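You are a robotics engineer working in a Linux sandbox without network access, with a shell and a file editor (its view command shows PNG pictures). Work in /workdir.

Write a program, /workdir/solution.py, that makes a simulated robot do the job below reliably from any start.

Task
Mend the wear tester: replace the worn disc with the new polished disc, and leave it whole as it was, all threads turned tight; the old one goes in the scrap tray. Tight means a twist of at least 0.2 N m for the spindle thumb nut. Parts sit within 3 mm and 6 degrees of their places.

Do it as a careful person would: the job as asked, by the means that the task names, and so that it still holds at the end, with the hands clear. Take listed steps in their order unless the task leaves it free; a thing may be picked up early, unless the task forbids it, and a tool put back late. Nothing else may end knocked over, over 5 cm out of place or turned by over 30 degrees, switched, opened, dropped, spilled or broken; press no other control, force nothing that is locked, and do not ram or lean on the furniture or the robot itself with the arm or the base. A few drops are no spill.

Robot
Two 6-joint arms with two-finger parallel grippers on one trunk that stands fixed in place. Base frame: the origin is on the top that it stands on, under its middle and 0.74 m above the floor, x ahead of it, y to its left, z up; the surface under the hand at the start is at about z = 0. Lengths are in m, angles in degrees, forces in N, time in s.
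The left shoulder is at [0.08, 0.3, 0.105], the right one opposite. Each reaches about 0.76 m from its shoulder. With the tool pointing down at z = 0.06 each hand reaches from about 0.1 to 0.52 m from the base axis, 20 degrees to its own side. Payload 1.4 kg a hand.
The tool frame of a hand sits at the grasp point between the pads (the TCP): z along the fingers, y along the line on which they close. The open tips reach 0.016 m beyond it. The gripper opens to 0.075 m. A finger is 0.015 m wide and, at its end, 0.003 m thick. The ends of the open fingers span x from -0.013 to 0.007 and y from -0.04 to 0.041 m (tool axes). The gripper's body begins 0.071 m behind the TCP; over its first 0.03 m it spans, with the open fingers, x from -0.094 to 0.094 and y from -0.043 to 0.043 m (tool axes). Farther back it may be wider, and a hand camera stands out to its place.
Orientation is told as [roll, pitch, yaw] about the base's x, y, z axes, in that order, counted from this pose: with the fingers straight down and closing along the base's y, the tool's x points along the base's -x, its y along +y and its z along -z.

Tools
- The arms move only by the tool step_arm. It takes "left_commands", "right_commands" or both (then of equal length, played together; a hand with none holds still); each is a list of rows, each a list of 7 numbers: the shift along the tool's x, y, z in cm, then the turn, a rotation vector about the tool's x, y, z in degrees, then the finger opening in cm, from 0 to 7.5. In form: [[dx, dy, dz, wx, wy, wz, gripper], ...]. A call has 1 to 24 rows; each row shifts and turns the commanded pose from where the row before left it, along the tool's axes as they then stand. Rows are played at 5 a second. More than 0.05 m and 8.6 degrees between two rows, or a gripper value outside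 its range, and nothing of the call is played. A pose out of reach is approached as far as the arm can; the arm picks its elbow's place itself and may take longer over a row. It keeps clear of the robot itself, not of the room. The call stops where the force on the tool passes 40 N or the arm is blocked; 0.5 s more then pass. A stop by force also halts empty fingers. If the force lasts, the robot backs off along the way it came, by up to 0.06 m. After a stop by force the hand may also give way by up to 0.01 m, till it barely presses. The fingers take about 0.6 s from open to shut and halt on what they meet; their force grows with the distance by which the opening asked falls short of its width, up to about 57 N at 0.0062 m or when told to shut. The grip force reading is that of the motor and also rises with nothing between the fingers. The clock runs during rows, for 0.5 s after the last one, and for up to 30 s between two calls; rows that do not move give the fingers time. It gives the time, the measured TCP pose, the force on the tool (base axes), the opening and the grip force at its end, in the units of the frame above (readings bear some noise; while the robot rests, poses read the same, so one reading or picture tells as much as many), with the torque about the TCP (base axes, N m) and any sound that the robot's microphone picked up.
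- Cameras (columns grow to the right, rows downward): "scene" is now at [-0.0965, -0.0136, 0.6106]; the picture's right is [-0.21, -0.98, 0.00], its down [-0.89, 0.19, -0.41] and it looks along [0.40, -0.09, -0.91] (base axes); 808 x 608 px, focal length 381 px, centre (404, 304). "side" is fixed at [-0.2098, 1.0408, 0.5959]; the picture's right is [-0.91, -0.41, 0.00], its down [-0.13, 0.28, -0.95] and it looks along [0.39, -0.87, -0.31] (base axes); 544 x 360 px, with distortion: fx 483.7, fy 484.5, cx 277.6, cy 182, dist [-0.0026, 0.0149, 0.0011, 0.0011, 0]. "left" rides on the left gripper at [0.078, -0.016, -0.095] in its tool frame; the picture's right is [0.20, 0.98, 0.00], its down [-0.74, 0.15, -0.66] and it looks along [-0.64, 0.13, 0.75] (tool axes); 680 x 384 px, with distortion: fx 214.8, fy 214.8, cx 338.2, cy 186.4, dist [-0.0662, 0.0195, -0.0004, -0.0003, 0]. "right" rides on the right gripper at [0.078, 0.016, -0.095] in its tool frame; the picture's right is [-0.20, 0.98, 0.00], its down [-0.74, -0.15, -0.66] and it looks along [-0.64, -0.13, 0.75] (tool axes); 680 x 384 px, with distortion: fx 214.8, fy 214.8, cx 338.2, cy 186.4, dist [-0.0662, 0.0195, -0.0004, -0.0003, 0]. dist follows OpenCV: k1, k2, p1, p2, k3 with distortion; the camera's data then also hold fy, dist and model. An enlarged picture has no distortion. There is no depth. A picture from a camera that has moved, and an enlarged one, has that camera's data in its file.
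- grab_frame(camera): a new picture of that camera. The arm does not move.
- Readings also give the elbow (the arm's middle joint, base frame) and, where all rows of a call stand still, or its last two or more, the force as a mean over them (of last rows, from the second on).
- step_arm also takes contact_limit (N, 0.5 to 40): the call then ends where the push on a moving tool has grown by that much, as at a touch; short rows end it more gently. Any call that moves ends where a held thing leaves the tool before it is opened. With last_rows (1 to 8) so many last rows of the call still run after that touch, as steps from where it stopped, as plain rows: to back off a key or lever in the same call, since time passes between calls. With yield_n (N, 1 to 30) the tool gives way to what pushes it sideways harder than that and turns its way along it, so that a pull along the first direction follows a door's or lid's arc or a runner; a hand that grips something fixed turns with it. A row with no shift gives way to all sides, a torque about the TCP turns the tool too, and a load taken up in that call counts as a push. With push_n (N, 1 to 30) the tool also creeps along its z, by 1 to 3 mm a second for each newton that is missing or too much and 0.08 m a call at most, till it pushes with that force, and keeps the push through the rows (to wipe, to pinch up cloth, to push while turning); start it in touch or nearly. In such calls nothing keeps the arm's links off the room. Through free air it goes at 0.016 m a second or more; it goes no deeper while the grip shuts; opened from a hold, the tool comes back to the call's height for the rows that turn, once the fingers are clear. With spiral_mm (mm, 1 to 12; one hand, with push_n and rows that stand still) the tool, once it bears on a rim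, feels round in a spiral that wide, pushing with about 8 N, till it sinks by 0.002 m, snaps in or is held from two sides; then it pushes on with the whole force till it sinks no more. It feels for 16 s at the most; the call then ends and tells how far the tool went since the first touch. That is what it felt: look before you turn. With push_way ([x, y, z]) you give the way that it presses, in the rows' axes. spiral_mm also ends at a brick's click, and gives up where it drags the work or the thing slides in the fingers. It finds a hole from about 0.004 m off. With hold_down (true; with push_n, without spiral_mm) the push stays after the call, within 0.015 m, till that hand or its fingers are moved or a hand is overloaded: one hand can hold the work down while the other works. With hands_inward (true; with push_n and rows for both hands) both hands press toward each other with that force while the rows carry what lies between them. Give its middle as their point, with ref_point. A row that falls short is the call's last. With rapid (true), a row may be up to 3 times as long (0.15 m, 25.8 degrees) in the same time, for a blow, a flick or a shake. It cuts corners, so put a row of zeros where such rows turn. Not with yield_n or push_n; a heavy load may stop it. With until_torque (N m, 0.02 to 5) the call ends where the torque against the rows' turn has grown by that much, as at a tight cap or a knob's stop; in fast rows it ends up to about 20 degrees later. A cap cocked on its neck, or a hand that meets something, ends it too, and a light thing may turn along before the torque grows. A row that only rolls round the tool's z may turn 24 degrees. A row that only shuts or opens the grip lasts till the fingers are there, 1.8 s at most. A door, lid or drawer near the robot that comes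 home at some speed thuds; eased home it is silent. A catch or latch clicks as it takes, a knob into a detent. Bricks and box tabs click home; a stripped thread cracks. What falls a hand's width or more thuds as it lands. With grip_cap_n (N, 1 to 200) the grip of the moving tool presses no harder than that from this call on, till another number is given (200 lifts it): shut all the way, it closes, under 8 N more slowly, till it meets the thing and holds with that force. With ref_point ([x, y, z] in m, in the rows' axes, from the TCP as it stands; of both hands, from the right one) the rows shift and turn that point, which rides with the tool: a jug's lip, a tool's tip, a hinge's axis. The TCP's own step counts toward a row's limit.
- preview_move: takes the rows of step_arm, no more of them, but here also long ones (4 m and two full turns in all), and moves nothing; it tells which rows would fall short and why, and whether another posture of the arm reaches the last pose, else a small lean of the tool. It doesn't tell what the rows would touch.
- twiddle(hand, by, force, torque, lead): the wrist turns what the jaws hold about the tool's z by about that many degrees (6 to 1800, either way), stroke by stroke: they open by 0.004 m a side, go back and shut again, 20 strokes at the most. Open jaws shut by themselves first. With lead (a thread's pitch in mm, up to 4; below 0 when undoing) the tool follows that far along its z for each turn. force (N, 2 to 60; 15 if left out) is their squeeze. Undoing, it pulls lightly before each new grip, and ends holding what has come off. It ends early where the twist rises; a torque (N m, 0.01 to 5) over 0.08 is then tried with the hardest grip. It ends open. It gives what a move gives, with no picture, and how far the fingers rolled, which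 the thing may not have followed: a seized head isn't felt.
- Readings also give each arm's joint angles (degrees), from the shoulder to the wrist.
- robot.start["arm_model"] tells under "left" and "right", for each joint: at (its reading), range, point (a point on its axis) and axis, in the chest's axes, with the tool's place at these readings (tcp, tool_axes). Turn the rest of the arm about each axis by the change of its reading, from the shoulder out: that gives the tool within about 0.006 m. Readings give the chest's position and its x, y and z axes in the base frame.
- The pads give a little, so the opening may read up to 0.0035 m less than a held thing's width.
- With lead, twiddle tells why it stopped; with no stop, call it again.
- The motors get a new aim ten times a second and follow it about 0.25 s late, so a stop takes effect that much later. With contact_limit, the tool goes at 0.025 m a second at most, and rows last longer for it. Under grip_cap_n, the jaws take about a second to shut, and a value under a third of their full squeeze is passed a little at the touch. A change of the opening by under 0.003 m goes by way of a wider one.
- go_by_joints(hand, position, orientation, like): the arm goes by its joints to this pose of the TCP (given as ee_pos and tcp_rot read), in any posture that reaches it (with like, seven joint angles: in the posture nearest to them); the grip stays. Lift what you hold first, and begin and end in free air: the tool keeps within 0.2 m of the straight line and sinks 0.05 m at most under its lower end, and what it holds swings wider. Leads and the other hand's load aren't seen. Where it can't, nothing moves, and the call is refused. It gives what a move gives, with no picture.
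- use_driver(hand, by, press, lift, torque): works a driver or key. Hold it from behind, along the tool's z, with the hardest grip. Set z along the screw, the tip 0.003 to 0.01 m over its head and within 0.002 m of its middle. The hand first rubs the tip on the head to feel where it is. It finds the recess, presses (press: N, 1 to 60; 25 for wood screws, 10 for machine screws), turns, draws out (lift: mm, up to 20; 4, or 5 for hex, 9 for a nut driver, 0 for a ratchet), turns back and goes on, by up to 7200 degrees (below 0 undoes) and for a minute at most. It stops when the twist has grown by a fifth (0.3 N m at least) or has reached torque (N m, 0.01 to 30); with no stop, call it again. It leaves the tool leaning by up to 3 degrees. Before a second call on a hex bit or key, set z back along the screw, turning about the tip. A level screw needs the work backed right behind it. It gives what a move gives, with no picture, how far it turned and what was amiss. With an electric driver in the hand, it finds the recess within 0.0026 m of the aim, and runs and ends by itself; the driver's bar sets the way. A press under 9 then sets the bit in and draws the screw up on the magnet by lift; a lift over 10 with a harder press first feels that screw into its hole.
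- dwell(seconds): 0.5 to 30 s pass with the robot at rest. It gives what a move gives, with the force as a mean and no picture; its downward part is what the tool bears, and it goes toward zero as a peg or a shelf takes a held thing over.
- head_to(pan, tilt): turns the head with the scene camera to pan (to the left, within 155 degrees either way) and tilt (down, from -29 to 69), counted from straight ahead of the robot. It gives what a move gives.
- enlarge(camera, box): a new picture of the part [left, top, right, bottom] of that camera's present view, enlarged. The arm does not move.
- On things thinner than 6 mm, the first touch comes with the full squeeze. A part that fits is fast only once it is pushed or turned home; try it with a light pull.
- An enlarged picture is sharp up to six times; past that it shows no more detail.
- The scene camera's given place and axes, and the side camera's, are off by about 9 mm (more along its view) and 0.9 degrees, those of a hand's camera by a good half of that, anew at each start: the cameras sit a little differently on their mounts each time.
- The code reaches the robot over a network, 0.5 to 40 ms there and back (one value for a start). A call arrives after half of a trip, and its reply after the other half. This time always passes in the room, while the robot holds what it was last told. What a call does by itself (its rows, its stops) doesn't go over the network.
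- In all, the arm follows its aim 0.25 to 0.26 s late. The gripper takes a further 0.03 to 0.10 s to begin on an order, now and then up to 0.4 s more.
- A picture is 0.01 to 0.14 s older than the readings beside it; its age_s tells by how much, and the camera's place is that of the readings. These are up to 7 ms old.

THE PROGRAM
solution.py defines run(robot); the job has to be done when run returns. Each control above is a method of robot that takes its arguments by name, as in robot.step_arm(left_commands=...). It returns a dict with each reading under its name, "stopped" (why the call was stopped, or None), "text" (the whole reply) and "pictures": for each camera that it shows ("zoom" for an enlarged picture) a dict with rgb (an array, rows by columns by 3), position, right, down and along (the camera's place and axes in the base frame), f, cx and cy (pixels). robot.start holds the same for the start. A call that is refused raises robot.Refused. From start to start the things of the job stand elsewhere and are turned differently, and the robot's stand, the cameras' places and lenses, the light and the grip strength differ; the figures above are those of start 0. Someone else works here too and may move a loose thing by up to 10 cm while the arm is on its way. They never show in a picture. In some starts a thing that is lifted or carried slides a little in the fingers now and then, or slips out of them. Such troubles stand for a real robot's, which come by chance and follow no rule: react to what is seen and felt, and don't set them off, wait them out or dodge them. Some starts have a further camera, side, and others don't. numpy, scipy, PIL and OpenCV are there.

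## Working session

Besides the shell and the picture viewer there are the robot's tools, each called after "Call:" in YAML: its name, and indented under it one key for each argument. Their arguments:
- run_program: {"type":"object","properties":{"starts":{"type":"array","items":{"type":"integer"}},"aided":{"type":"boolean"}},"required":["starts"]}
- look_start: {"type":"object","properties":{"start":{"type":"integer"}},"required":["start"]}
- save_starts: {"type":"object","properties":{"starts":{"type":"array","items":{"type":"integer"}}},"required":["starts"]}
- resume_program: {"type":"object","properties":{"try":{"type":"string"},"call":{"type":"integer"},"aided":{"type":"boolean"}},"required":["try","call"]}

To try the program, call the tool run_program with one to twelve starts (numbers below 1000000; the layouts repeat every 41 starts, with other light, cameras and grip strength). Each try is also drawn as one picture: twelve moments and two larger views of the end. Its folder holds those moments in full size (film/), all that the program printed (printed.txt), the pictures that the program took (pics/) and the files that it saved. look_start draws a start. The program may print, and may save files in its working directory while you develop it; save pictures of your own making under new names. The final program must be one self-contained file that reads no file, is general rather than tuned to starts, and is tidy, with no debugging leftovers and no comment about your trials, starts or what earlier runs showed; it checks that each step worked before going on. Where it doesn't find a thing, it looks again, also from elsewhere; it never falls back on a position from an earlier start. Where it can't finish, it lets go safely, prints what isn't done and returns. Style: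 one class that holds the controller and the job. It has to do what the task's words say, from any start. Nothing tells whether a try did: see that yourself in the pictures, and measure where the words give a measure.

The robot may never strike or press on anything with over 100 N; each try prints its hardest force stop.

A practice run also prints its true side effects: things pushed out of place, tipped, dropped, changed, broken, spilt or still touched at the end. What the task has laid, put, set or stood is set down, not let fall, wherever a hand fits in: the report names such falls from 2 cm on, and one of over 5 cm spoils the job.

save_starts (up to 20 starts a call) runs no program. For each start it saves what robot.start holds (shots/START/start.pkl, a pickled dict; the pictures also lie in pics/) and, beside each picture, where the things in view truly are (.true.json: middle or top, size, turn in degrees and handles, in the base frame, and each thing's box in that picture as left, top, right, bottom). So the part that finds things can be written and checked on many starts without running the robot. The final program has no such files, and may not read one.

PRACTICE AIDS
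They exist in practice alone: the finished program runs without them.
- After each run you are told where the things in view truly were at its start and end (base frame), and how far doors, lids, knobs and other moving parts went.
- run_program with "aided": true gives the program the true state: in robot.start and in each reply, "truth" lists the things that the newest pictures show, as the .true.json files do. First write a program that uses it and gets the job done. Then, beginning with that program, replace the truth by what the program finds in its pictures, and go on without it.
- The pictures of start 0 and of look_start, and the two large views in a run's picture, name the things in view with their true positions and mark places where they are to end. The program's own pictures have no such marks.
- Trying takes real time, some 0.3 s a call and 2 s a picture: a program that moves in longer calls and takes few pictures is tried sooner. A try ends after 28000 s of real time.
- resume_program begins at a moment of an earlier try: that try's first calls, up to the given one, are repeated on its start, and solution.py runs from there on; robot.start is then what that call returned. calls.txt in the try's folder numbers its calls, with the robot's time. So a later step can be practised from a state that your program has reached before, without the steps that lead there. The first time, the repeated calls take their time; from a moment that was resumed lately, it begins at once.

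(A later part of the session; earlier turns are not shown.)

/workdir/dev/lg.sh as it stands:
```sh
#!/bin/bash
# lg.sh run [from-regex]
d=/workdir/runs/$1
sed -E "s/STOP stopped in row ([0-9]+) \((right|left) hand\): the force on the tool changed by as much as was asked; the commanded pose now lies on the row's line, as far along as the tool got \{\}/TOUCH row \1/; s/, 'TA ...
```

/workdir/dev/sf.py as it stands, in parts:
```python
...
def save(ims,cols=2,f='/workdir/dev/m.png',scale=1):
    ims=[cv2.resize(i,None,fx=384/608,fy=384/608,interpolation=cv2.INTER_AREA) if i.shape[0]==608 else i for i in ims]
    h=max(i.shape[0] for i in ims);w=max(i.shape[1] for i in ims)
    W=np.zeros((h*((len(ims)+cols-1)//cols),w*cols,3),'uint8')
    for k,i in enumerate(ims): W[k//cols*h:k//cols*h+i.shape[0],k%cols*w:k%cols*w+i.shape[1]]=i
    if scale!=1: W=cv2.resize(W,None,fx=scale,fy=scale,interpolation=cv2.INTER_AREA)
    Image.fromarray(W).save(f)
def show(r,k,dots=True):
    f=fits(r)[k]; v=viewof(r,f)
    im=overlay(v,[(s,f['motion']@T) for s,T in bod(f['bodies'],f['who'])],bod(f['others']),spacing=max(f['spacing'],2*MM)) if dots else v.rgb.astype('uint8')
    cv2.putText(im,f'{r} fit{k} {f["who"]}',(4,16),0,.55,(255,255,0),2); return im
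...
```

```bash
cd /workdir/dev; for s in 102 105 107 110 111; do echo "=========== $s"; head -8 ../runs/025_start$s/printed.txt | cut -c1-200; grep -n '^!!\|^==' ../runs/025_start$s/log.txt | head -24 | cut -c1-120; done; cat t24.py t25.py t22.py
```

```text
=========== 102
Setback: the bridge slipped out of the fingers
Setback: the tester is not where it was
Setback: the tester is not where it was
Setback: the tester is not where it was
Setback: the tester is not where it was
Setback: the tester is not where it was
Setback: the tester is not where it was
Setback: the tester is not where it was
21:== weight -> table #12 t=14.6
36:== bridge -> table #29 t=40.5
45:!! #38 the bridge slipped out of the fingers
46:!! back off #38
48:== bridge -> table #40 t=62.4
76:== nut -> table #68 t=119.4
89:!! #87 the tester is not where it was
90:!! back off #87
92:== nut -> table #89 t=156.4
115:!! #109 the tester is not where it was
116:!! back off #109
118:== nut -> table #111 t=193.0
141:!! #131 the tester is not where it was
142:!! back off #131
144:== nut -> table #133 t=230.7
165:!! #153 the tester is not where it was
166:!! back off #153
168:== nut -> table #155 t=268.4
189:!! #175 the tester is not where it was
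190:!! back off #175
192:== nut -> table #177 t=306.3
215:!! #197 the tester is not where it was
216:!! back off #197
218:== nut -> table #199 t=345.3
=========== 105
Setback: the worn disc is not where it was
Setback: the new disc is not where it was
Setback: the washer is not where it was
Setback: the nut is not where it was
Setback: the bridge is not where it was
Setback: the bridge cannot be taken in the right way
Setback: the bridge is not where it was
Setback: the bridge is nowhere to be seen
21:== weight -> table #12 t=13.6
36:== bridge -> table #29 t=38.6
51:== nut -> table #52 t=83.3
114:== washer -> table #147 t=234.7
129:== worn disc -> tray #165 t=265.3
152:!! #194 the worn disc is not where it was
153:!! back off #194
155:== worn disc -> tray #196 t=308.5
169:== new disc -> tester #205 t=332.2
189:!! #231 the new disc is not where it was
190:!! back off #231
192:== new disc -> tester #233 t=373.3
199:== washer -> tester #236 t=376.0
218:!! #259 the washer is not where it was
219:!! back off #259
221:== washer -> tester #261 t=420.2
228:== nut -> tester #264 t=421.5
292:!! #359 the nut is not where it was
293:!! back off #359
295:== nut -> tester #361 t=572.1
302:== bridge -> tester #364 t=575.6
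321:!! #389 the bridge is not where it was
322:!! back off #389
324:== bridge -> tester #391 t=623.9
=========== 107
Setback: the worn disc is not where it was
Setback: the new disc is not where it was
Setback: the washer is not where it was
Setback: the nut is not where it was
Setback: the bridge is not where it was
Setback: the weight slipped out of the fingers
Setback: the weight is not where it was
Setback: the right arm was stopped on its way
19:== weight -> table #12 t=12.6
34:== bridge -> table #29 t=37.5
49:== nut -> table #50 t=80.3
112:== washer -> table #145 t=232.3
127:== worn disc -> tray #161 t=256.4
151:!! #192 the worn disc is not where it was
152:!! back off #192
154:== worn disc -> tray #194 t=306.2
168:== new disc -> tester #204 t=322.9
188:!! #227 the new disc is not where it was
189:!! back off #227
191:== new disc -> tester #229 t=356.1
198:== washer -> tester #232 t=357.8
217:!! #253 the washer is not where it was
218:!! back off #253
220:== washer -> tester #255 t=386.6
227:== nut -> tester #258 t=388.8
294:!! #353 the nut is not where it was
295:!! back off #353
297:== nut -> tester #355 t=532.1
304:== bridge -> tester #358 t=534.4
323:!! #383 the bridge is not where it was
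324:!! back off #383
326:== bridge -> tester #385 t=578.9
=========== 110
Setback: the worn disc is not where it was
Setback: the stand is not where it was
Setback: the new disc is not where it was
Setback: the washer is not where it was
Setback: the nut did not catch the thread
Setback: the nut is not where it was
Setback: the bridge is not where it was
Setback: the pin is nowhere to be seen
33:== weight -> table #17 t=20.5
48:== bridge -> table #33 t=43.5
63:== nut -> table #53 t=80.2
126:== washer -> table #145 t=233.8
141:== worn disc -> tray #163 t=260.8
165:!! #189 the worn disc is not where it was
166:!! back off #189
168:== worn disc -> tray #191 t=304.1
181:== new disc -> tester #198 t=318.6
185:!! #201 the stand is not where it was
186:!! back off #201
188:== new disc -> tester #203 t=333.0
224:!! #232 the new disc is not where it was
225:!! back off #232
227:== new disc -> tester #234 t=376.6
234:== washer -> tester #237 t=379.0
253:!! #258 the washer is not where it was
254:!! back off #258
256:== washer -> tester #260 t=409.5
263:== nut -> tester #263 t=410.8
286:!! #297 the nut did not catch the thread
287:!! back off #297
288:== nut -> tester #298 t=460.0
343:!! #382 the nut is not where it was
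=========== 111
Setback: the right wrist was stopped
Setback: the right arm was stopped on its way
Setback: the tester is not where it was
Setback: the tester is not where it was
Setback: the tester is not where it was
Setback: the tester is not where it was
Setback: the tester is not where it was
Setback: the tester is not where it was
26:== weight -> table #15 t=17.0
41:== bridge -> table #31 t=40.1
56:== nut -> table #52 t=74.4
72:!! #72 the right wrist was stopped
73:!! back off #72
75:== nut -> table #74 t=106.0
78:!! #75 the right arm was stopped on its way
79:!! back off #75
82:== nut -> table #77 t=110.0
140:== washer -> table #162 t=246.6
155:== worn disc -> tray #180 t=271.8
164:!! #187 the tester is not where it was
165:!! back off #187
167:== worn disc -> tray #189 t=291.6
181:!! #193 the tester is not where it was
182:!! back off #193
184:== worn disc -> tray #195 t=304.8
192:!! #199 the tester is not where it was
193:!! back off #199
195:== worn disc -> tray #201 t=313.4
205:!! #205 the tester is not where it was
206:!! back off #205
208:== worn disc -> tray #207 t=323.7
216:!! #211 the tester is not where it was
from sf import *
import time
def re(r,k,n=12):
    f=fits(r)[k]; v=viewof(r,f); t=time.time()
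    g=fit_shapes(v,bod(f['bodies'],f['who']) if f['who']!='calibrate' else [(finger_solids(f['bodies'][0][0])+BACKDROP,f['bodies'][0][1])],bod(f['others']),f['pivot'],np.array(f['sigma']),f['search'],f['spacing'],n)
    print(r,k,f['who'],f['search'],'was %.2f now %.2f n %d ev %.0f'%(f['share'],g.share,g.count,g.evidence),np.round(g.d[:3]*1e3,1),np.round(g.d[3:]/DEG,1),'%.1fs'%(time.time()-t))
if __name__=='__main__':
  for r,ks in (('025_start102',(13,60,61,63,64,65)),('025_start111',(58,68,82,86)),('025_start110',(73,153)),('025_start105',(117,)),('025_start107',(179,))):
    for k in ks: re(r,k)
from sf import *
import collections
D=collections.defaultdict(list)
for r in sorted(os.listdir('/workdir/runs')):
    if not r.startswith(tuple(sys.argv[1:])) or r in('025_start102','025_start111') or not os.path.exists(rundir(r)+'/fits.pkl'): continue
    for k,f in enumerate(fits(r)):
        if f['who'] in('look_at','look_at_load','track'):
            n=[b[0] for b in f['bodies'] if b[0]!='TABLE']
            D[f['who'],f['pic'][2],n[0],len(n),f['search']].append((round(f['share'],2),f['count'],r[9:],k))
for k in sorted(D):
    v=sorted(D[k]); print(k,len(v),'med %.2f mincount %d'%(v[len(v)//2][0],min(x[1] for x in v)),[x for x in v[:4] if x[0]<.66])
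from sf import *
import time
def redo(r,k,name,sig=None,show_=True):
    F=fits(r); f=F[k]; v=viewof(r,f); part=THINGS[name]
    others=[b for b in bod(f['others']) if not(name=='bridge' and b[0] is THINGS['pin'].solids)]
    T=f['motion']@f['bodies'][0][1]; frame=at(T if part is BRIDGE else np.eye(4),middle(part,T)); R=[]
    for G in [T]+[frame@w for w in lies(part)]:
        g=fit_shapes(v,[(part.solids,G)],others,shift(*middle(part,G)),np.multiply(f['sigma'],1) if name!='bridge' else np.array([.01,.01,.015,.15,.15,.25]),f['search'],part.spacing); X=g.motion@G
        R.append((g.evidence,g.share,colour_match(v,(part.solids,X),others),X))
    R.sort(key=lambda x:-x[0]*(.2+x[2])); t=f['truth'][{'bridge':'pin bridge','pin':'wear pin','nut':'spindle thumb nut','weight':'pin weight'}[name]]
    print(r,k,'truth',t['centre'],t['tilt'],t['yaw'],'|',' | '.join(f'ev {e:.0f} sh {s:.2f} c {c:.2f} tilt {tilt_of(X):.0f} yaw {yaw_of(X):.0f} z {1e3*middle(part,X)[2]:.0f}' for e,s,c,X in R[:4]))
    return overlay(v,[(part.solids,R[0][3])],others,spacing=1.5*MM)
if __name__=='__main__':
    os.path.exists('m.png') and os.remove('m.png')
    save([redo('024_start%d'%s,k,'bridge') for s,k in((3,65),(3,76),(18,29),(18,58),(19,47),(19,59),(8,66),(8,67),(3,353))],3,scale=.75)
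```

```bash
cd /workdir/dev; cat tplan.py; W=170 ./lg.sh 025_start100 | head -75
```

```text
# offline planning check on the saved starts
import sys,pickle,time
from prog import *
from geo import S,truth
def pv(h,T): return str(np.round(polar(h.arm,T)*(1,1e3,1e3,1,1,1)).astype(int)[[0,1,3,5]]).replace('  ',' ')
def mk(s):
    d=pickle.load(open(f'/workdir/shots/{s}/start.pkl','rb')); T=truth(s)
    j=WearTesterRepair(NS(start=d)); j.picture=lambda c,b=None:d['pictures'][c]
    for n,tn in(('tester','worn disc'),('tray','scrap tray'),('stand','disc stand')): j.places[n]=('table',shift(*T[tn]['centre'][:2])@turn(z=T[tn]['yaw']))
    j.survey(); return j
def one(s):
    t0=time.time(); j=mk(s); out=f'{s}:'
    for n,t in STEPS:
        j.right.read=from_polar(j.right.arm,[-40,.2,.21,-20,0,0])
        p=j.plan(n,t); m,h,grip=p.merit-2,p.hand,p.grasp; G=j.where(n)@grip; out+=f' {n[:3]}{h.name[0] if n=="worn disc" else ""} {m:.1f}'+(pv(h,G) if m<5 else '')
        if t=='table':
            j.assign(n,h.name,inv(grip)); P=j.parking(h,n,resting_grip(THINGS[n],inv(grip))); j.assign(n,'table',P@inv(grip)); out+='P%d,%d,%d'%tuple(polar(h.arm,P)[[0,1,5]]*(1,1e3,1))
        else: j.assign(n,t,seat(n,t))
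    return out+' %.0fs'%(time.time()-t0)
if __name__=='__main__':
  from multiprocessing import Pool
  for l in Pool(4).imap(one,[int(a) for a in sys.argv[1:]] or S): print(l,flush=True)
  #2 fit0 fit_at ['worn disc'] d[-0.0 -26.9 -21.7|-1.0 1.1 3.0] share 0.43 n 431 ev 71
  #2 fit1 fit_at ['worn disc'] d[-11.3 -0.8 3.8|1.2 0.3 3.7] share 0.85 n 894 ev 338
  #2 fit2 fit_at ['worn disc'] d[26.9 0.5 14.2|-0.2 -0.8 -4.0] share 0.33 n 312 ev -14
  #2 fit3 fit_at ['worn disc'] d[-23.3 -0.8 17.9|0.3 0.3 -4.4] share 0.32 n 341 ev -26
  #2 fit4 fit_at ['worn disc'] d[-18.2 -18.2 -12.7|0.0 0.5 2.7] share 0.29 n 282 ev -23
  #2 fit5 fit_at ['worn disc'] d[37.3 42.0 -49.2|0.7 0.5 3.4] share 0.28 n 295 ev -42
  #3 fit6 fit_at ['worn disc'] d[0.8 0.3 -2.0|-0.5 -0.0 -0.2] share 0.84 n 898 ev 307
  #3 found tester table mid [ 0.311 -0.107  0.022] tilt 0 yaw -71 | truth None tilt None yaw None
  #4 fit7 fit_at ['new disc'] d[1.6 8.5 12.1|-0.3 0.0 -1.5] share 0.89 n 391 ev 187
  #4 fit8 fit_at ['new disc'] d[-6.8 5.4 20.3|-0.3 -0.3 0.5] share 0.41 n 182 ev 30
  #4 fit9 fit_at ['new disc'] d[-7.7 -8.1 23.3|0.4 -0.3 0.6] share 0.42 n 186 ev 24
  #4 fit10 fit_at ['new disc'] d[2.5 -29.1 0.6|0.0 -0.0 0.5] share 0.26 n 99 ev -1
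  #5 fit11 fit_at ['new disc'] d[-1.1 -8.4 -8.7|-0.7 0.0 0.1] share 0.82 n 357 ev 110
  #5 found stand table mid [ 0.447 -0.309  0.008] tilt 0 yaw 66 | truth None tilt None yaw None
  #6 fit12 fit_at ['tray'] d[18.9 -9.4 -43.8|-0.0 0.7 -0.2] share 0.90 n 236 ev 120
  #7 travel right [-45 200 210 -20   0   0] cpu 0.1
  #8 fit13 fit_at ['tray'] d[19.1 -9.3 -43.9|-0.0 0.7 -0.2] share 0.90 n 237 ev 121
  #10 travel right [ 45 200 210 -20   0   0] cpu 0.0
  #11 fit14 fit_at ['tray'] d[19.0 -9.3 -43.9|-0.0 0.7 -0.2] share 0.90 n 236 ev 119
  #12 fit15 fit_at ['tray'] d[-16.3 -18.5 10.0|1.2 0.7 4.1] share 0.97 n 397 ev 182
  #13 fit16 fit_at ['tray'] d[0.1 -0.5 1.1|0.5 0.1 0.4] share 0.99 n 403 ev 183
  #13 found tray table mid [0.211 0.113 0.014] tilt 0 yaw 34 | truth None tilt None yaw None
  #14 fingers 75 gap 74.6 force 0.0 F[1.5, -1.0, -0.4]
  #15 fit17 calibrate [] d[2.5 -0.6 -8.1|-0.3 0.3 -0.3] share 0.88 n 157 ev 92
  #16 travel right [ 38 200 210 -20   0   0] cpu 0.0
  #17 fit18 look_at ['worn disc'] d[1.7 -15.2 -1.4|-0.8 1.4 -3.5] share 0.93 n 991 ev 421
== weight -> table #18 t=22.1
  plan merit 10.6 right [ 33 306 156 -20   2   5] w 48 down 0->0 cpu 0.1
  #19 travel right [ 33 306 208 -20   2   5] cpu 0.0
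  #20 fit19 look_at ['worn disc'] d[0.2 -0.1 0.1|0.1 0.1 0.0] share 0.85 n 574 ev 189
  #21 descend z 178.4 calls 1 miss[0.7 0.5 2.7|0.2 -0.2 0.2] trim[-0.7 -0.6 -3.1|0.2 0.2 0.1] F[1.4, 0.9, 1.8]
  #22 fit20 look_at ['worn disc'] d[-0.4 0.4 -0.0|-0.0 0.0 0.0] share 0.83 n 632 ev 200
  #24 descend z 156.4 calls 2 miss[0.7 0.3 1.1|-0.2 0.2 -0.0] trim[-0.6 -0.5 -2.6|0.4 -0.2 0.0] F[1.3, 1.3, 1.9]
  #25 fingers 0 gap 46.6 force 53.8 F[0.4, -0.2, -0.2]
  #27 fit21 look_at_load ['weight'] d[0.3 0.1 -0.4|0.1 -0.5 -0.0] share 0.86 n 163 ev 54
  parking [-10 245  19 -20   0   0] 0->0 cpu 0.5
  #29 travel right [-10 245  59 -20   0   0] cpu 0.0
  #30 descend z 30.5 calls 1 miss[2.8 0.4 -1.5|-0.2 -0.3 -0.1] trim[6.1 -1.4 5.1|-0.1 -1.5 0.1] F[1.2, 1.4, -1.8]
  #33 touch high 0.4 off[-0.0 -1.2 0.8|0.1 -0.4 0.3]
  #34 fingers 68 gap 67.9 force 0.1 F[-2.2, 0.3, -0.6]
  #36 fit22 look_at ['weight'] d[1.1 -1.0 0.3|0.4 -0.7 -0.0] share 0.86 n 184 ev 70
== bridge -> table #36 t=46.7
  plan merit 9.6 right [ 39 321 111  -4   9  69] w 28 down 0->0 cpu 0.0
  #37 travel right [ 39 321 209 -11   9  69] cpu 0.1
  #38 fit23 look_at ['worn disc'] d[2.6 -2.7 -0.1|0.0 -0.4 0.2] share 0.66 n 353 ev 140
  #39 descend z 133.5 calls 1 miss[-2.8 -3.3 -2.5|-0.0 0.2 -0.5] trim[3.6 3.5 -1.6|0.0 0.1 0.5] F[-0.4, 0.1, 1.8]
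  #40 fit24 look_at ['worn disc'] d[1.2 0.9 0.4|0.1 -0.2 -0.3] share 0.76 n 355 ev 151
  #43 descend z 111.5 calls 3 miss[-1.1 -1.4 -3.0|-0.4 0.4 0.3] trim[0.9 1.5 -0.6|0.3 0.0 -0.1] F[0.9, 0.4, 0.9]
  #44 fingers 0 gap 27.9 force 54.4 F[-0.4, 0.0, -0.5]
  #46 fit25 look_at_load ['bridge'] d[-0.9 -0.1 0.0|-0.1 0.2 -0.3] share 0.81 n 163 ev 63
  parking [-23 311  20  -9   5  28] 0->0 cpu 1.1
  #48 travel right [-23 311  94  -9   5  28] cpu 0.2
  #49 descend z 66.5 calls 1 miss[-0.1 -0.6 -0.5|-0.1 0.1 0.0] trim[1.4 0.1 0.4|-0.3 -0.3 0.1] F[-1.2, -0.3, -1.4]
  #54 touch high -1.4 off[-0.1 -0.3 -1.2|-0.4 -0.3 -0.2]
  #55 fingers 48 gap 47.9 force 0.1 F[-0.5, 0.5, -0.1]
  #57 fit26 look_at ['pin'] d[2.6 0.0 -1.1|0.3 0.9 -0.0] share 0.81 n 157 ev 51
== nut -> table #57 t=84.7
  plan merit 10.6 right [ 38 318  94   0   0   1] w 27 down 0->0 cpu 0.0
  #58 travel right [ 38 318 130   0   0   1] cpu 0.1
  #59 fit27 look_at ['worn disc'] d[-1.8 0.9 0.8|0.0 -0.3 0.1] share 0.88 n 690 ev 254
  #60 descend z 111.0 calls 1 miss[1.2 -0.5 1.6|-0.2 0.1 -0.0] trim[-0.0 0.5 -4.5|-0.2 0.2 0.1] F[1.9, -0.1, 0.9]
  #61 fingers 56 gap 55.7 force 0.1 F[1.4, 0.2, 1.1]
  #63 fit28 look_at ['worn disc'] d[-0.5 3.6 -0.4|0.3 -0.2 0.1] share 0.89 n 530 ev 217
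  #65 fit29 look_at ['worn disc'] d[-1.8 -2.0 -0.0|-0.3 0.1 0.1] share 0.87 n 591 ev 249
  #67 fit30 look_at ['worn disc'] d[0.9 -2.1 0.4|0.0 -0.1 -0.0] share 0.87 n 615 ev 233
  #69 fit31 look_at ['worn disc'] d[1.4 -0.6 0.0|0.3 0.2 0.1] share 0.85 n 522 ev 198
  #71 fit32 look_at ['worn disc'] d[2.5 2.3 -0.0|0.2 -0.0 -0.1] share 0.87 n 554 ev 232
  #72 fingers 56 gap 55.7 force 0.0 F[1.3, 1.5, 0.3]
  #74 fit33 look_at ['worn disc'] d[-2.6 2.6 -0.5|-0.2 -0.1 -0.2] share 0.91 n 538 ev 216
  #75 back miss[1.5 -0.5 -0.7|-0.0 -0.2 -0.8]
  #76 fingers 0 gap 25.4 force 54.3 F[1.3, 0.8, 0.3]
  #78 fingers 56 gap 55.7 force 0.0 F[1.5, 1.9, 0.9]
  #80 fit34 look_at ['worn disc'] d[-0.4 0.0 0.1|0.0 0.1 0.0] share 0.91 n 545 ev 223
  #81 back miss[-1.3 0.7 0.7|0.2 0.1 0.4]
  #82 fingers 0 gap 26.0 force 54.0 F[2.6, 0.5, 0.1]
```

```bash
cd /workdir/dev; W=170 ./lg.sh 025_start109 | head -30; ls ../runs/025_start109; cat ../runs/025_start109/printed.txt | cut -c1-300 | head -30
```

```text
  #2 fit0 fit_at ['worn disc'] d[19.2 6.2 19.9|6.2 0.2 1.7] share 0.49 n 487 ev 92
  #2 fit1 fit_at ['worn disc'] d[-13.0 0.3 7.0|-0.7 0.1 1.7] share 0.88 n 868 ev 421
  #2 fit2 fit_at ['worn disc'] d[-0.3 -33.3 -34.5|1.1 1.2 -31.2] share 0.26 n 173 ev -46
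  #2 fit3 fit_at ['worn disc'] d[-4.2 43.6 -12.9|-0.0 -0.1 3.3] share 0.25 n 187 ev -67
  #2 fit4 fit_at ['worn disc'] d[18.4 -10.0 -1.9|0.4 -0.0 -0.0] share 0.51 n 286 ev 65
  #2 fit5 fit_at ['worn disc'] d[-19.7 10.7 -3.4|-0.7 0.2 0.2] share 0.43 n 247 ev 49
  #2 fit6 fit_at ['worn disc'] d[-4.7 -16.0 -6.4|0.1 0.0 -0.0] share 0.13 n 63 ev -56
  #2 fit7 fit_at ['worn disc'] d[-13.0 -2.0 -1.8|-0.0 -0.0 -5.9] share 0.09 n 30 ev -59
  #3 fit8 fit_at ['worn disc'] d[-0.2 -0.1 0.5|0.0 0.0 0.0] share 0.88 n 895 ev 325
  #3 found tester table mid [ 0.231 -0.108  0.022] tilt 0 yaw -73 | truth None tilt None yaw None
  #4 fit9 fit_at ['new disc'] d[-15.6 8.3 11.3|-0.0 -0.1 -0.1] share 0.65 n 278 ev 69
  #4 fit10 fit_at ['new disc'] d[-9.9 8.4 -19.7|-0.2 -0.0 0.1] share 0.41 n 175 ev 32
  #4 fit11 fit_at ['new disc'] d[-19.0 3.3 17.4|-0.1 -0.3 0.1] share 0.47 n 210 ev 44
  #5 fit12 fit_at ['new disc'] d[-0.2 -7.8 1.4|0.6 -0.2 0.6] share 0.52 n 222 ev 21
  #6 travel right [-45 200 210 -20   0   0] cpu 0.1
  #7 fit13 fit_at ['new disc'] d[1.0 2.2 6.2|-0.3 -0.0 -1.5] share 0.93 n 426 ev 233
  #7 fit14 fit_at ['new disc'] d[1.0 -9.4 3.3|-0.0 -0.0 -1.8] share 0.24 n 104 ev -25
  #7 fit15 fit_at ['new disc'] d[13.2 -27.9 -90.7|0.3 0.9 0.7] share 0.45 n 201 ev 46
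  #7 fit16 fit_at ['new disc'] d[-11.4 6.3 -13.9|-0.1 -0.1 0.1] share 0.40 n 169 ev 31
  #8 fit17 fit_at ['new disc'] d[0.5 -1.7 -2.2|-0.5 0.1 -0.0] share 0.89 n 407 ev 156
  #8 found stand table mid [ 0.203 -0.373  0.008] tilt 0 yaw 28 | truth None tilt None yaw None
  #9 fit18 fit_at ['tray'] d[-1.3 -0.1 -1.7|-0.2 0.3 -2.3] share 0.89 n 367 ev 165
  #10 fit19 fit_at ['tray'] d[-1.2 -1.0 3.5|0.0 0.4 0.1] share 0.79 n 243 ev 75
  #10 found tray table mid [0.3   0.118 0.014] tilt 0 yaw 28 | truth None tilt None yaw None
  #11 fingers 75 gap 75.0 force 0.1 F[1.2, -1.2, 1.3]
  #12 fit20 calibrate [] d[-4.9 -0.9 5.7|-0.6 0.4 0.0] share 0.87 n 155 ev 81
  #13 travel right [ 48 200 210 -20   0   0] cpu 0.0
  #14 fit21 look_at ['worn disc'] d[-13.9 7.2 22.3|-0.7 3.1 4.0] share 0.21 n 220 ev -119
  #15 fit22 look_at ['worn disc'] d[-18.4 19.3 18.8|1.6 2.3 0.7] share 0.28 n 277 ev -72
  #16 fit23 look_at ['worn disc'] d[-21.9 33.2 13.4|3.9 3.3 -2.0] share 0.87 n 829 ev 348
calls.txt
film
film.png
fits.pkl
log.txt
pics
printed.txt
solution.py
state_151.pkl
state_169.pkl
state_17.pkl
state_198.pkl
state_205.pkl
state_233.pkl
state_236.pkl
state_261.pkl
state_264.pkl
state_34.pkl
state_365.pkl
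state_368.pkl
state_393.pkl
state_399.pkl
state_427.pkl
state_57.pkl
Setback: the worn disc is not where it was
Setback: the new disc is not where it was
Setback: the washer is not where it was
Setback: the nut is not where it was
Setback: the bridge is not where it was
Setback: the weight is not where it was
calls 431 t 646.8 cpu 66
```

```bash
cd /workdir/dev; W=150 ./lg.sh 025_start111 | sed -n '1,25p;56,82p;155,182p'; cat sf.py
```

```text
  #2 fit0 fit_at ['worn disc'] d[12.4 1.7 -13.7|0.4 1.1 -0.6] share 0.81 n 691 ev 311
  #2 fit1 fit_at ['worn disc'] d[10.5 -12.0 14.7|3.4 -2.3 -1.4] share 0.51 n 415 ev 49
  #2 fit2 fit_at ['worn disc'] d[27.0 31.4 48.4|-1.7 -0.2 4.6] share 0.46 n 489 ev 75
  #2 fit3 fit_at ['worn disc'] d[5.6 1.0 16.7|0.3 -0.5 -0.7] share 0.35 n 431 ev -33
  #3 fit4 fit_at ['worn disc'] d[-0.5 0.3 0.2|0.1 0.2 0.1] share 0.82 n 591 ev 242
  #3 found tester table mid [ 0.326 -0.169  0.022] tilt 0 yaw -1 | truth None tilt None yaw None
  #4 fit5 fit_at ['new disc'] d[-0.1 6.4 -1.3|0.0 -0.0 9.9] share 0.21 n 110 ev -16
  #4 fit6 fit_at ['new disc'] d[-0.7 -15.2 2.3|-0.0 -0.1 -0.6] share 0.25 n 110 ev -4
  #4 fit7 fit_at ['new disc'] d[4.2 -18.6 -0.1|0.0 -0.1 0.1] share 0.39 n 136 ev 20
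  #4 fit8 fit_at ['new disc'] d[12.1 -20.6 -75.4|0.2 1.0 0.1] share 0.42 n 187 ev 38
  #5 fit9 fit_at ['new disc'] d[1.4 -0.0 -0.6|-0.2 -1.2 -0.7] share 0.28 n 100 ev -7
  #6 travel right [-45 200 210 -20   0   0] cpu 0.1
  #7 fit10 fit_at ['new disc'] d[3.1 -12.2 -1.4|-0.0 -0.0 9.7] share 0.23 n 120 ev -17
  #7 fit11 fit_at ['new disc'] d[-10.9 7.6 14.0|-0.5 -0.2 -1.0] share 0.85 n 370 ev 193
  #7 fit12 fit_at ['new disc'] d[0.2 -16.6 1.3|-0.0 -0.0 -0.6] share 0.26 n 112 ev -3
  #7 fit13 fit_at ['new disc'] d[1.6 10.2 -0.2|0.0 0.0 -0.9] share 0.19 n 89 ev -35
  #8 fit14 fit_at ['new disc'] d[2.3 -1.1 -1.6|0.5 -0.2 1.0] share 0.95 n 376 ev 163
  #8 found stand table mid [ 0.544 -0.296  0.008] tilt 0 yaw 8 | truth None tilt None yaw None
  #9 fit15 fit_at ['tray'] d[-3.9 -0.6 -5.0|0.1 -0.1 2.6] share 0.91 n 280 ev 152
  #10 fit16 fit_at ['tray'] d[-5.1 7.3 13.9|-0.2 0.0 -0.0] share 0.89 n 319 ev 97
  #10 found tray table mid [0.232 0.106 0.014] tilt 0 yaw 78 | truth None tilt None yaw None
  #11 fingers 75 gap 74.9 force 0.1 F[1.4, -0.4, 0.9]
  #12 fit17 calibrate [] d[3.1 -2.6 -4.4|-0.1 0.2 -0.1] share 0.82 n 146 ev 78
  #13 travel right [ 26 200 210 -20   0   0] cpu 0.0
  #14 fit18 look_at ['worn disc'] d[3.3 -5.8 -6.0|-0.4 2.0 0.1] share 0.86 n 821 ev 341
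== nut -> table #52 t=74.4
  plan merit 10.6 right [ 26 297  94   0   0   3] w 27 down 0->0 cpu 0.0
  #53 travel right [ 26 297 130   0   0   3] cpu 0.0
  #54 fit27 look_at ['worn disc'] d[1.1 -2.5 1.4|-0.3 0.1 -0.1] share 0.89 n 524 ev 224
  #55 descend z 111.0 calls 1 miss[0.3 0.2 -3.5|-0.3 0.3 -0.3] trim[2.5 0.5 -0.2|0.3 -0.2 0.3] F[-0.2, 0.8, 0.5]
  #56 fingers 56 gap 55.8 force 0.0 F[0.2, 0.7, 0.2]
  #58 fit28 look_at ['worn disc'] d[0.1 4.2 -1.8|0.4 0.2 0.3] share 0.83 n 551 ev 203
  #60 fit29 look_at ['worn disc'] d[-1.3 0.0 1.9|-0.0 0.1 -0.0] share 0.88 n 571 ev 240
  #62 fit30 look_at ['worn disc'] d[0.3 -2.6 -0.2|-0.3 -0.4 0.1] share 0.85 n 509 ev 194
  #64 fit31 look_at ['worn disc'] d[1.4 -1.8 -0.3|-0.3 -0.1 -0.1] share 0.77 n 601 ev 219
  #66 fit32 look_at ['worn disc'] d[0.7 5.3 -4.2|-0.3 -0.3 5.4] share 0.86 n 577 ev 234
  #67 fingers 56 gap 54.5 force 0.1 F[4.0, 10.6, 8.9]
  #69 fit33 look_at ['worn disc'] d[-3.8 5.6 3.2|0.9 0.6 0.2] share 0.82 n 542 ev 202
  #70 back miss[-2.5 7.7 0.0|0.0 -0.0 5.5]
  #71 fingers 0 gap 25.6 force 52.1 F[0.4, -0.6, -0.3]
  #72 step_arm {'rapid': True} STOP None {'right hand out of reach, approached as far as the arm can': 'row 15 (row 15: joint 6 at its end (1 is at th
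!! #72 the right wrist was stopped
!! back off #72
  #73 fingers 56 gap 55.7 force 0.1 F[0.0, -0.2, 1.7]
== nut -> table #74 t=106.0
  plan merit 10.5 right [ 26 297  94   0   0  13] w 27 down 0->0 cpu 0.0
  #75 step_arm {} STOP None {'right hand out of reach, approached as far as the arm can': 'row 1 (row 1: joint 6 at its end (1 is at the shoulder); sh
!! #75 the right arm was stopped on its way
!! back off #75
  #76 fingers 76 gap 74.7 force 0.0 F[-1.0, -0.8, -1.5]
  #77 step_arm {} STOP None {'right hand out of reach, approached as far as the arm can': 'row 6 (row 6: joint 4, 6 at its end (1 is at the shoulder);
== nut -> table #77 t=110.0
== worn disc -> tray #180 t=271.8
  plan merit 7.3 left [-61 533  74 -28  10  18] w 58 down 0->0 cpu 0.9
  #181 travel right [-40 200 210 -20   0   0] cpu 0.0
  #182 fingers 75 gap 75.1 force 0.0 F[-1.5, 0.3, -0.7]
  #183 fit56 calibrate [] d[-0.3 -5.4 1.0|0.3 -0.3 0.1] share 0.91 n 162 ev 69
  #184 travel left [-60 200 210 -20   0   0] cpu 0.1
  #185 fit57 look_at ['worn disc'] d[6.2 9.4 -4.7|0.6 0.4 6.3] share 0.90 n 567 ev 236
  #186 travel left [-61 533 122 -28  10  18] cpu 0.0
  #187 fit58 look_at ['worn disc'] d[15.5 12.4 2.0|0.8 -3.3 3.1] share 0.45 n 236 ev 56
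!! #187 the tester is not where it was
!! back off #187
  #188 fingers 95 gap 75.1 force 0.0 F[-2.0, 3.8, -1.4]
== worn disc -> tray #189 t=291.6
  #190 fit59 fit_at ['worn disc'] d[23.7 4.4 0.3|0.1 -0.1 5.0] share 0.82 n 498 ev 222
  #190 fit60 fit_at ['worn disc'] d[-23.7 -5.9 1.0|-0.3 -0.0 4.8] share 0.49 n 327 ev 56
  #190 fit61 fit_at ['worn disc'] d[0.3 -5.4 -0.6|-0.0 -0.0 -0.3] share 0.09 n 57 ev -83
  #190 fit62 fit_at ['worn disc'] d[-0.0 -5.5 0.2|0.0 -0.0 -0.5] share 0.05 n 30 ev -109
  #190 fit63 fit_at ['worn disc'] d[11.1 28.8 18.5|0.1 -0.2 -6.2] share 0.25 n 172 ev -63
  #190 fit64 fit_at ['worn disc'] d[7.1 -34.6 22.9|0.4 0.5 -1.8] share 0.30 n 223 ev -53
  #190 fit65 fit_at ['worn disc'] d[-19.1 8.6 6.3|-0.1 -0.1 -18.1] share 0.16 n 89 ev -49
  #190 fit66 fit_at ['worn disc'] d[2.4 19.8 11.1|-0.0 -0.1 2.5] share 0.17 n 74 ev -31
  #191 fit67 fit_at ['worn disc'] d[-0.8 0.3 0.8|0.2 0.2 0.0] share 0.73 n 444 ev 185
  #191 found tester table mid [ 0.322 -0.163  0.022] tilt 0 yaw 5 | truth None tilt None yaw None
  plan merit 7.6 left [-60 526  74 -23  -6 -13] w 58 down 0->0 cpu 1.2
  #192 travel left [-60 526 123 -25  -6 -13] cpu 0.0
  #193 fit68 look_at ['worn disc'] d[25.1 6.4 4.1|1.1 -2.1 -2.6] share 0.43 n 270 ev 52
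!! #193 the tester is not where it was
!! back off #193
# show fits: sf.py run fitno... [-c cols] [-s scale]
import os,sys,pickle,json,glob
sys.path.insert(0,'/workdir/dev')
from prog import *
from PIL import Image
def loadpic(f):
    d=json.load(open(f[:-4]+'.json')); d['rgb']=np.array(Image.open(f).convert('RGB')); return d
def rundir(r): return f'/workdir/runs/{r}'
def fits(r): return pickle.load(open(rundir(r)+'/fits.pkl','rb'))
def bod(L,who=''): return [((TABLE[0] if n=='TABLE' else THINGS[n].solids) if isinstance(n,str) else finger_solids(n)+GRIPPER_BODY+(BACKDROP if who=='calibrate' else []),T) for n,T in L]
def picfile(r,call):
    calls=[int(l.split()[0]) for l in open(rundir(r)+'/calls.txt') if 'grab_frame' in l or 'enlarge' in l]
    files=sorted((f for f in glob.glob(rundir(r)+'/pics/*.png') if int(os.path.basename(f).split('_')[0])>0),key=lambda f:int(os.path.basename(f).split('_')[0]))
    return files[calls[len(calls)-len(files):].index(call)]
def viewof(r,f): return make_view(loadpic(picfile(r,f['pic'][0])),f['pose'])
def overlay(view,bodies,others=[],k=1,spacing=1.5*MM):
    im=cv2.resize(view.rgb.astype('uint8'),None,fx=k,fy=k,interpolation=cv2.INTER_CUBIC)
    e=visible_edges(view,bodies,others,spacing)
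    if len(e.pixels):
      o,s=match_edges(view,e,4)
      for p,oo,ss in zip(e.pixels,o,s):
        u=((p+.5)*k-.5).round().astype(int)
        cv2.circle(im,tuple(map(int,u)),1,(0,255,0) if ss>0 and abs(oo)<1.5 else (255,0,255),-1)
    return im
def save(ims,cols=2,f='/workdir/dev/m.png',scale=1):
    ims=[cv2.resize(i,None,fx=384/608,fy=384/608,interpolation=cv2.INTER_AREA) if i.shape[0]==608 else i for i in ims]
    h=max(i.shape[0] for i in ims);w=max(i.shape[1] for i in ims)
    W=np.zeros((h*((len(ims)+cols-1)//cols),w*cols,3),'uint8')
    for k,i in enumerate(ims): W[k//cols*h:k//cols*h+i.shape[0],k%cols*w:k%cols*w+i.shape[1]]=i
    if scale!=1: W=cv2.resize(W,None,fx=scale,fy=scale,interpolation=cv2.INTER_AREA)
    Image.fromarray(W).save(f)
def show(r,k,dots=True):
    f=fits(r)[k]; v=viewof(r,f)
    im=overlay(v,[(s,f['motion']@T) for s,T in bod(f['bodies'],f['who'])],bod(f['others']),spacing=max(f['spacing'],2*MM)) if dots else v.rgb.astype('uint8')
    cv2.putText(im,f'{r} fit{k} {f["who"]}',(4,16),0,.55,(255,255,0),2); return im
if __name__=='__main__':
    if os.path.exists('/workdir/dev/m.png'): os.remove('/workdir/dev/m.png')
    a=sys.argv[1:]; cols,scale=3,.72
    if '-c' in a: i=a.index('-c'); cols=int(a[i+1]); del a[i:i+2]
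    if '-s' in a: i=a.index('-s'); scale=float(a[i+1]); del a[i:i+2]
    save([show(a[0],abs(int(k)),not k.startswith('-')) for k in a[1:]],cols,scale=scale)
```

```bash
cd /workdir/dev; python3 t25.py 025 024 021 2>&1 | cut -c1-230
```

```text
('look_at', 'left', 'tester', 2, 0.006) 10 med 0.89 mincount 379 []
('look_at', 'left', 'tester', 2, 0.028) 10 med 0.91 mincount 444 []
('look_at', 'left', 'tester', 2, 0.03) 10 med 0.94 mincount 514 []
('look_at', 'left', 'tester', 3, 0.03) 1 med 0.95 mincount 752 []
('look_at', 'left', 'tray', 1, 0.006) 12 med 0.87 mincount 171 []
('look_at', 'left', 'tray', 1, 0.028) 19 med 0.88 mincount 99 [(np.float64(0.61), 136, '108', 49)]
('look_at', 'left', 'tray', 2, 0.006) 10 med 0.73 mincount 247 [(np.float64(0.64), 285, '107', 52), (np.float64(0.64), 291, '104', 60)]
('look_at', 'left', 'worn disc', 2, 0.006) 2 med 0.87 mincount 479 []
('look_at', 'left', 'worn disc', 2, 0.028) 7 med 0.20 mincount 121 [(np.float64(0.18), 121, '7', 77), (np.float64(0.18), 121, '7', 107), (np.float64(0.2), 125, '7', 85), (np.float64(0.2), 129, '7', 101)]
('look_at', 'right', 'bridge', 1, 0.006) 23 med 0.82 mincount 43 [(np.float64(0.58), 43, '105', 879)]
('look_at', 'right', 'bridge', 1, 0.028) 37 med 0.84 mincount 34 [(np.float64(0.21), 34, '3', 292), (np.float64(0.61), 129, '19', 61)]
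('look_at', 'right', 'bridge', 2, 0.006) 10 med 0.89 mincount 112 [(np.float64(0.57), 112, '101', 115)]
('look_at', 'right', 'bridge', 2, 0.012) 15 med 0.81 mincount 122 []
('look_at', 'right', 'bridge', 2, 0.028) 10 med 0.86 mincount 130 []
('look_at', 'right', 'new disc', 2, 0.006) 27 med 0.89 mincount 294 []
('look_at', 'right', 'new disc', 2, 0.028) 18 med 0.89 mincount 288 []
('look_at', 'right', 'nut', 1, 0.006) 21 med 0.66 mincount 26 [(np.float64(0.49), 26, '12', 892), (np.float64(0.55), 78, '108', 83), (np.float64(0.58), 83, '23', 65), (np.float64(0.59), 88, '15', 177)]
('look_at', 'right', 'nut', 1, 0.012) 15 med 0.69 mincount 85 [(np.float64(0.61), 87, '23', 78), (np.float64(0.63), 89, '100', 45), (np.float64(0.65), 92, '110', 52)]
('look_at', 'right', 'nut', 1, 0.028) 24 med 0.78 mincount 0 [(np.float64(0.0), 0, '12', 253), (0.0, 0, '12', 391), (np.float64(0.44), 24, '11', 78), (np.float64(0.63), 90, '23', 64)]
('look_at', 'right', 'nut', 4, 0.006) 278 med 0.84 mincount 218 []
('look_at', 'right', 'nut', 4, 0.028) 25 med 0.83 mincount 214 [(np.float64(0.57), 342, '6', 111), (np.float64(0.57), 346, '6', 189), (np.float64(0.58), 345, '6', 265)]
('look_at', 'right', 'pin', 2, 0.006) 8 med 0.88 mincount 240 [(np.float64(0.65), 240, '6', 92)]
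('look_at', 'right', 'pin', 2, 0.028) 8 med 0.86 mincount 279 []
('look_at', 'right', 'pin', 6, 0.006) 24 med 0.78 mincount 349 [(np.float64(0.64), 432, '39', 101)]
('look_at', 'right', 'pin', 6, 0.028) 17 med 0.78 mincount 380 [(np.float64(0.65), 442, '39', 99)]
('look_at', 'right', 'stand', 2, 0.006) 10 med 0.91 mincount 413 []
('look_at', 'right', 'stand', 2, 0.028) 11 med 0.91 mincount 271 [(np.float64(0.45), 271, '110', 73)]
('look_at', 'right', 'tester', 1, 0.006) 20 med 0.91 mincount 306 []
('look_at', 'right', 'tester', 1, 0.028) 40 med 0.88 mincount 310 []
('look_at', 'right', 'tester', 2, 0.006) 20 med 0.87 mincount 395 []
('look_at', 'right', 'tester', 2, 0.028) 20 med 0.85 mincount 402 []
('look_at', 'right', 'tester', 3, 0.006) 112 med 0.86 mincount 366 []
('look_at', 'right', 'tester', 3, 0.028) 48 med 0.86 mincount 428 []
('look_at', 'right', 'tester', 4, 0.006) 368 med 0.86 mincount 202 [(np.float64(0.56), 309, '110', 50), (np.float64(0.62), 401, '23', 76), (np.float64(0.63), 405, '103', 42), (np.float64(0.64), 422, '105', 39)]
('look_at', 'right', 'tester', 4, 0.028) 73 med 0.87 mincount 41 [(np.float64(0.44), 271, '105', 117), (np.float64(0.46), 266, '110', 153), (np.float64(0.5), 281, '108', 115), (np.float64(0.53), 342, '101', 122)]
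('look_at', 'right', 'tester', 5, 0.028) 9 med 0.77 mincount 428 [(np.float64(0.65), 428, '108', 118)]
('look_at', 'right', 'tester', 6, 0.006) 39 med 0.79 mincount 313 []
('look_at', 'right', 'tester', 6, 0.028) 48 med 0.73 mincount 286 [(np.float64(0.53), 314, '103', 189), (np.float64(0.54), 306, '15', 99), (np.float64(0.54), 310, '108', 157), (np.float64(0.55), 313, '15', 18)]
('look_at', 'right', 'tester', 7, 0.006) 28 med 0.77 mincount 363 [(np.float64(0.6), 363, '108', 155), (np.float64(0.6), 431, '103', 187), (np.float64(0.61), 416, '104', 163)]
('look_at', 'right', 'tester', 7, 0.028) 21 med 0.82 mincount 420 [(np.float64(0.63), 448, '15', 102)]
('look_at', 'right', 'tester', 7, 0.03) 20 med 0.90 mincount 220 [(np.float64(0.21), 220, '109', 21)]
('look_at', 'right', 'tester', 7, 0.06) 1 med 0.28 mincount 277 [(np.float64(0.28), 277, '109', 22)]
('look_at', 'right', 'tester', 7, 0.1) 1 med 0.87 mincount 829 []
('look_at', 'right', 'tray', 1, 0.006) 7 med 0.89 mincount 176 []
('look_at', 'right', 'tray', 1, 0.028) 10 med 0.84 mincount 182 [(np.float64(0.65), 189, '11', 59)]
('look_at', 'right', 'washer', 1, 0.006) 19 med 0.77 mincount 90 [(np.float64(0.63), 90, '105', 74)]
('look_at', 'right', 'washer', 1, 0.012) 13 med 0.79 mincount 94 []
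('look_at', 'right', 'washer', 1, 0.028) 19 med 0.85 mincount 108 []
('look_at', 'right', 'washer', 3, 0.006) 124 med 0.85 mincount 375 [(np.float64(0.58), 383, '15', 108), (np.float64(0.58), 394, '15', 117), (np.float64(0.61), 411, '15', 99), (np.float64(0.63), 375, '15', 103)]
('look_at', 'right', 'washer', 3, 0.028) 33 med 0.87 mincount 409 []
('look_at', 'right', 'weight', 1, 0.006) 16 med 0.83 mincount 20 [(np.float64(0.13), 20, '107', 179)]
('look_at', 'right', 'weight', 1, 0.012) 20 med 0.87 mincount 179 []
('look_at', 'right', 'weight', 1, 0.028) 19 med 0.90 mincount 4 [(np.float64(0.02), 4, '5', 116), (np.float64(0.03), 6, '103', 154), (np.float64(0.07), 10, '15', 98)]
('look_at', 'right', 'weight', 7, 0.006) 18 med 0.77 mincount 317 [(np.float64(0.62), 363, '39', 102), (np.float64(0.63), 317, '4', 100)]
('look_at', 'right', 'weight', 7, 0.028) 24 med 0.84 mincount 422 []
('look_at', 'right', 'worn disc', 2, 0.006) 8 med 0.88 mincount 440 []
('look_at', 'right', 'worn disc', 2, 0.028) 8 med 0.90 mincount 499 []
('look_at_load', 'left', 'worn disc', 1, 0.005) 24 med 0.67 mincount 132 [(np.float64(0.56), 132, '103', 53), (np.float64(0.58), 137, '105', 50), (np.float64(0.61), 142, '108', 50), (np.float64(0.62), 143, '100', 56)]
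('look_at_load', 'right', 'bridge', 1, 0.005) 88 med 0.89 mincount 0 [(0.0, 0, '105', 860)]
('look_at_load', 'right', 'new disc', 1, 0.005) 39 med 0.70 mincount 133 [(np.float64(0.59), 133, '108', 62), (np.float64(0.59), 136, '104', 70), (np.float64(0.63), 145, '106', 66), (np.float64(0.63), 153, '23', 52)]
('look_at_load', 'right', 'nut', 1, 0.005) 80 med 0.59 mincount 26 [(np.float64(0.32), 26, '12', 893), (np.float64(0.47), 60, '11', 52), (np.float64(0.48), 57, '105', 40), (np.float64(0.5), 61, '108', 38)]
('look_at_load', 'right', 'washer', 1, 0.005) 62 med 0.79 mincount 80 []
('look_at_load', 'right', 'weight', 1, 0.005) 60 med 0.88 mincount 137 []
('look_at_load', 'right', 'worn disc', 1, 0.005) 15 med 0.67 mincount 132 [(np.float64(0.57), 132, '2', 46), (np.float64(0.62), 145, '23', 46), (np.float64(0.65), 150, '2', 44), (np.float64(0.65), 151, '11', 58)]
```

```bash
cd /workdir/dev; cat > t26.py <<'E'
from sf import *
os.path.exists('m.png') and os.remove('m.png')
save([show(r,k) for r,k in (('025_start103',189),('025_start108',157),('025_start108',155),('025_start110',50),('025_start101',115),('025_start108',83))],2,scale=1)
E
python3 t26.py
```

```text
(no output)
```

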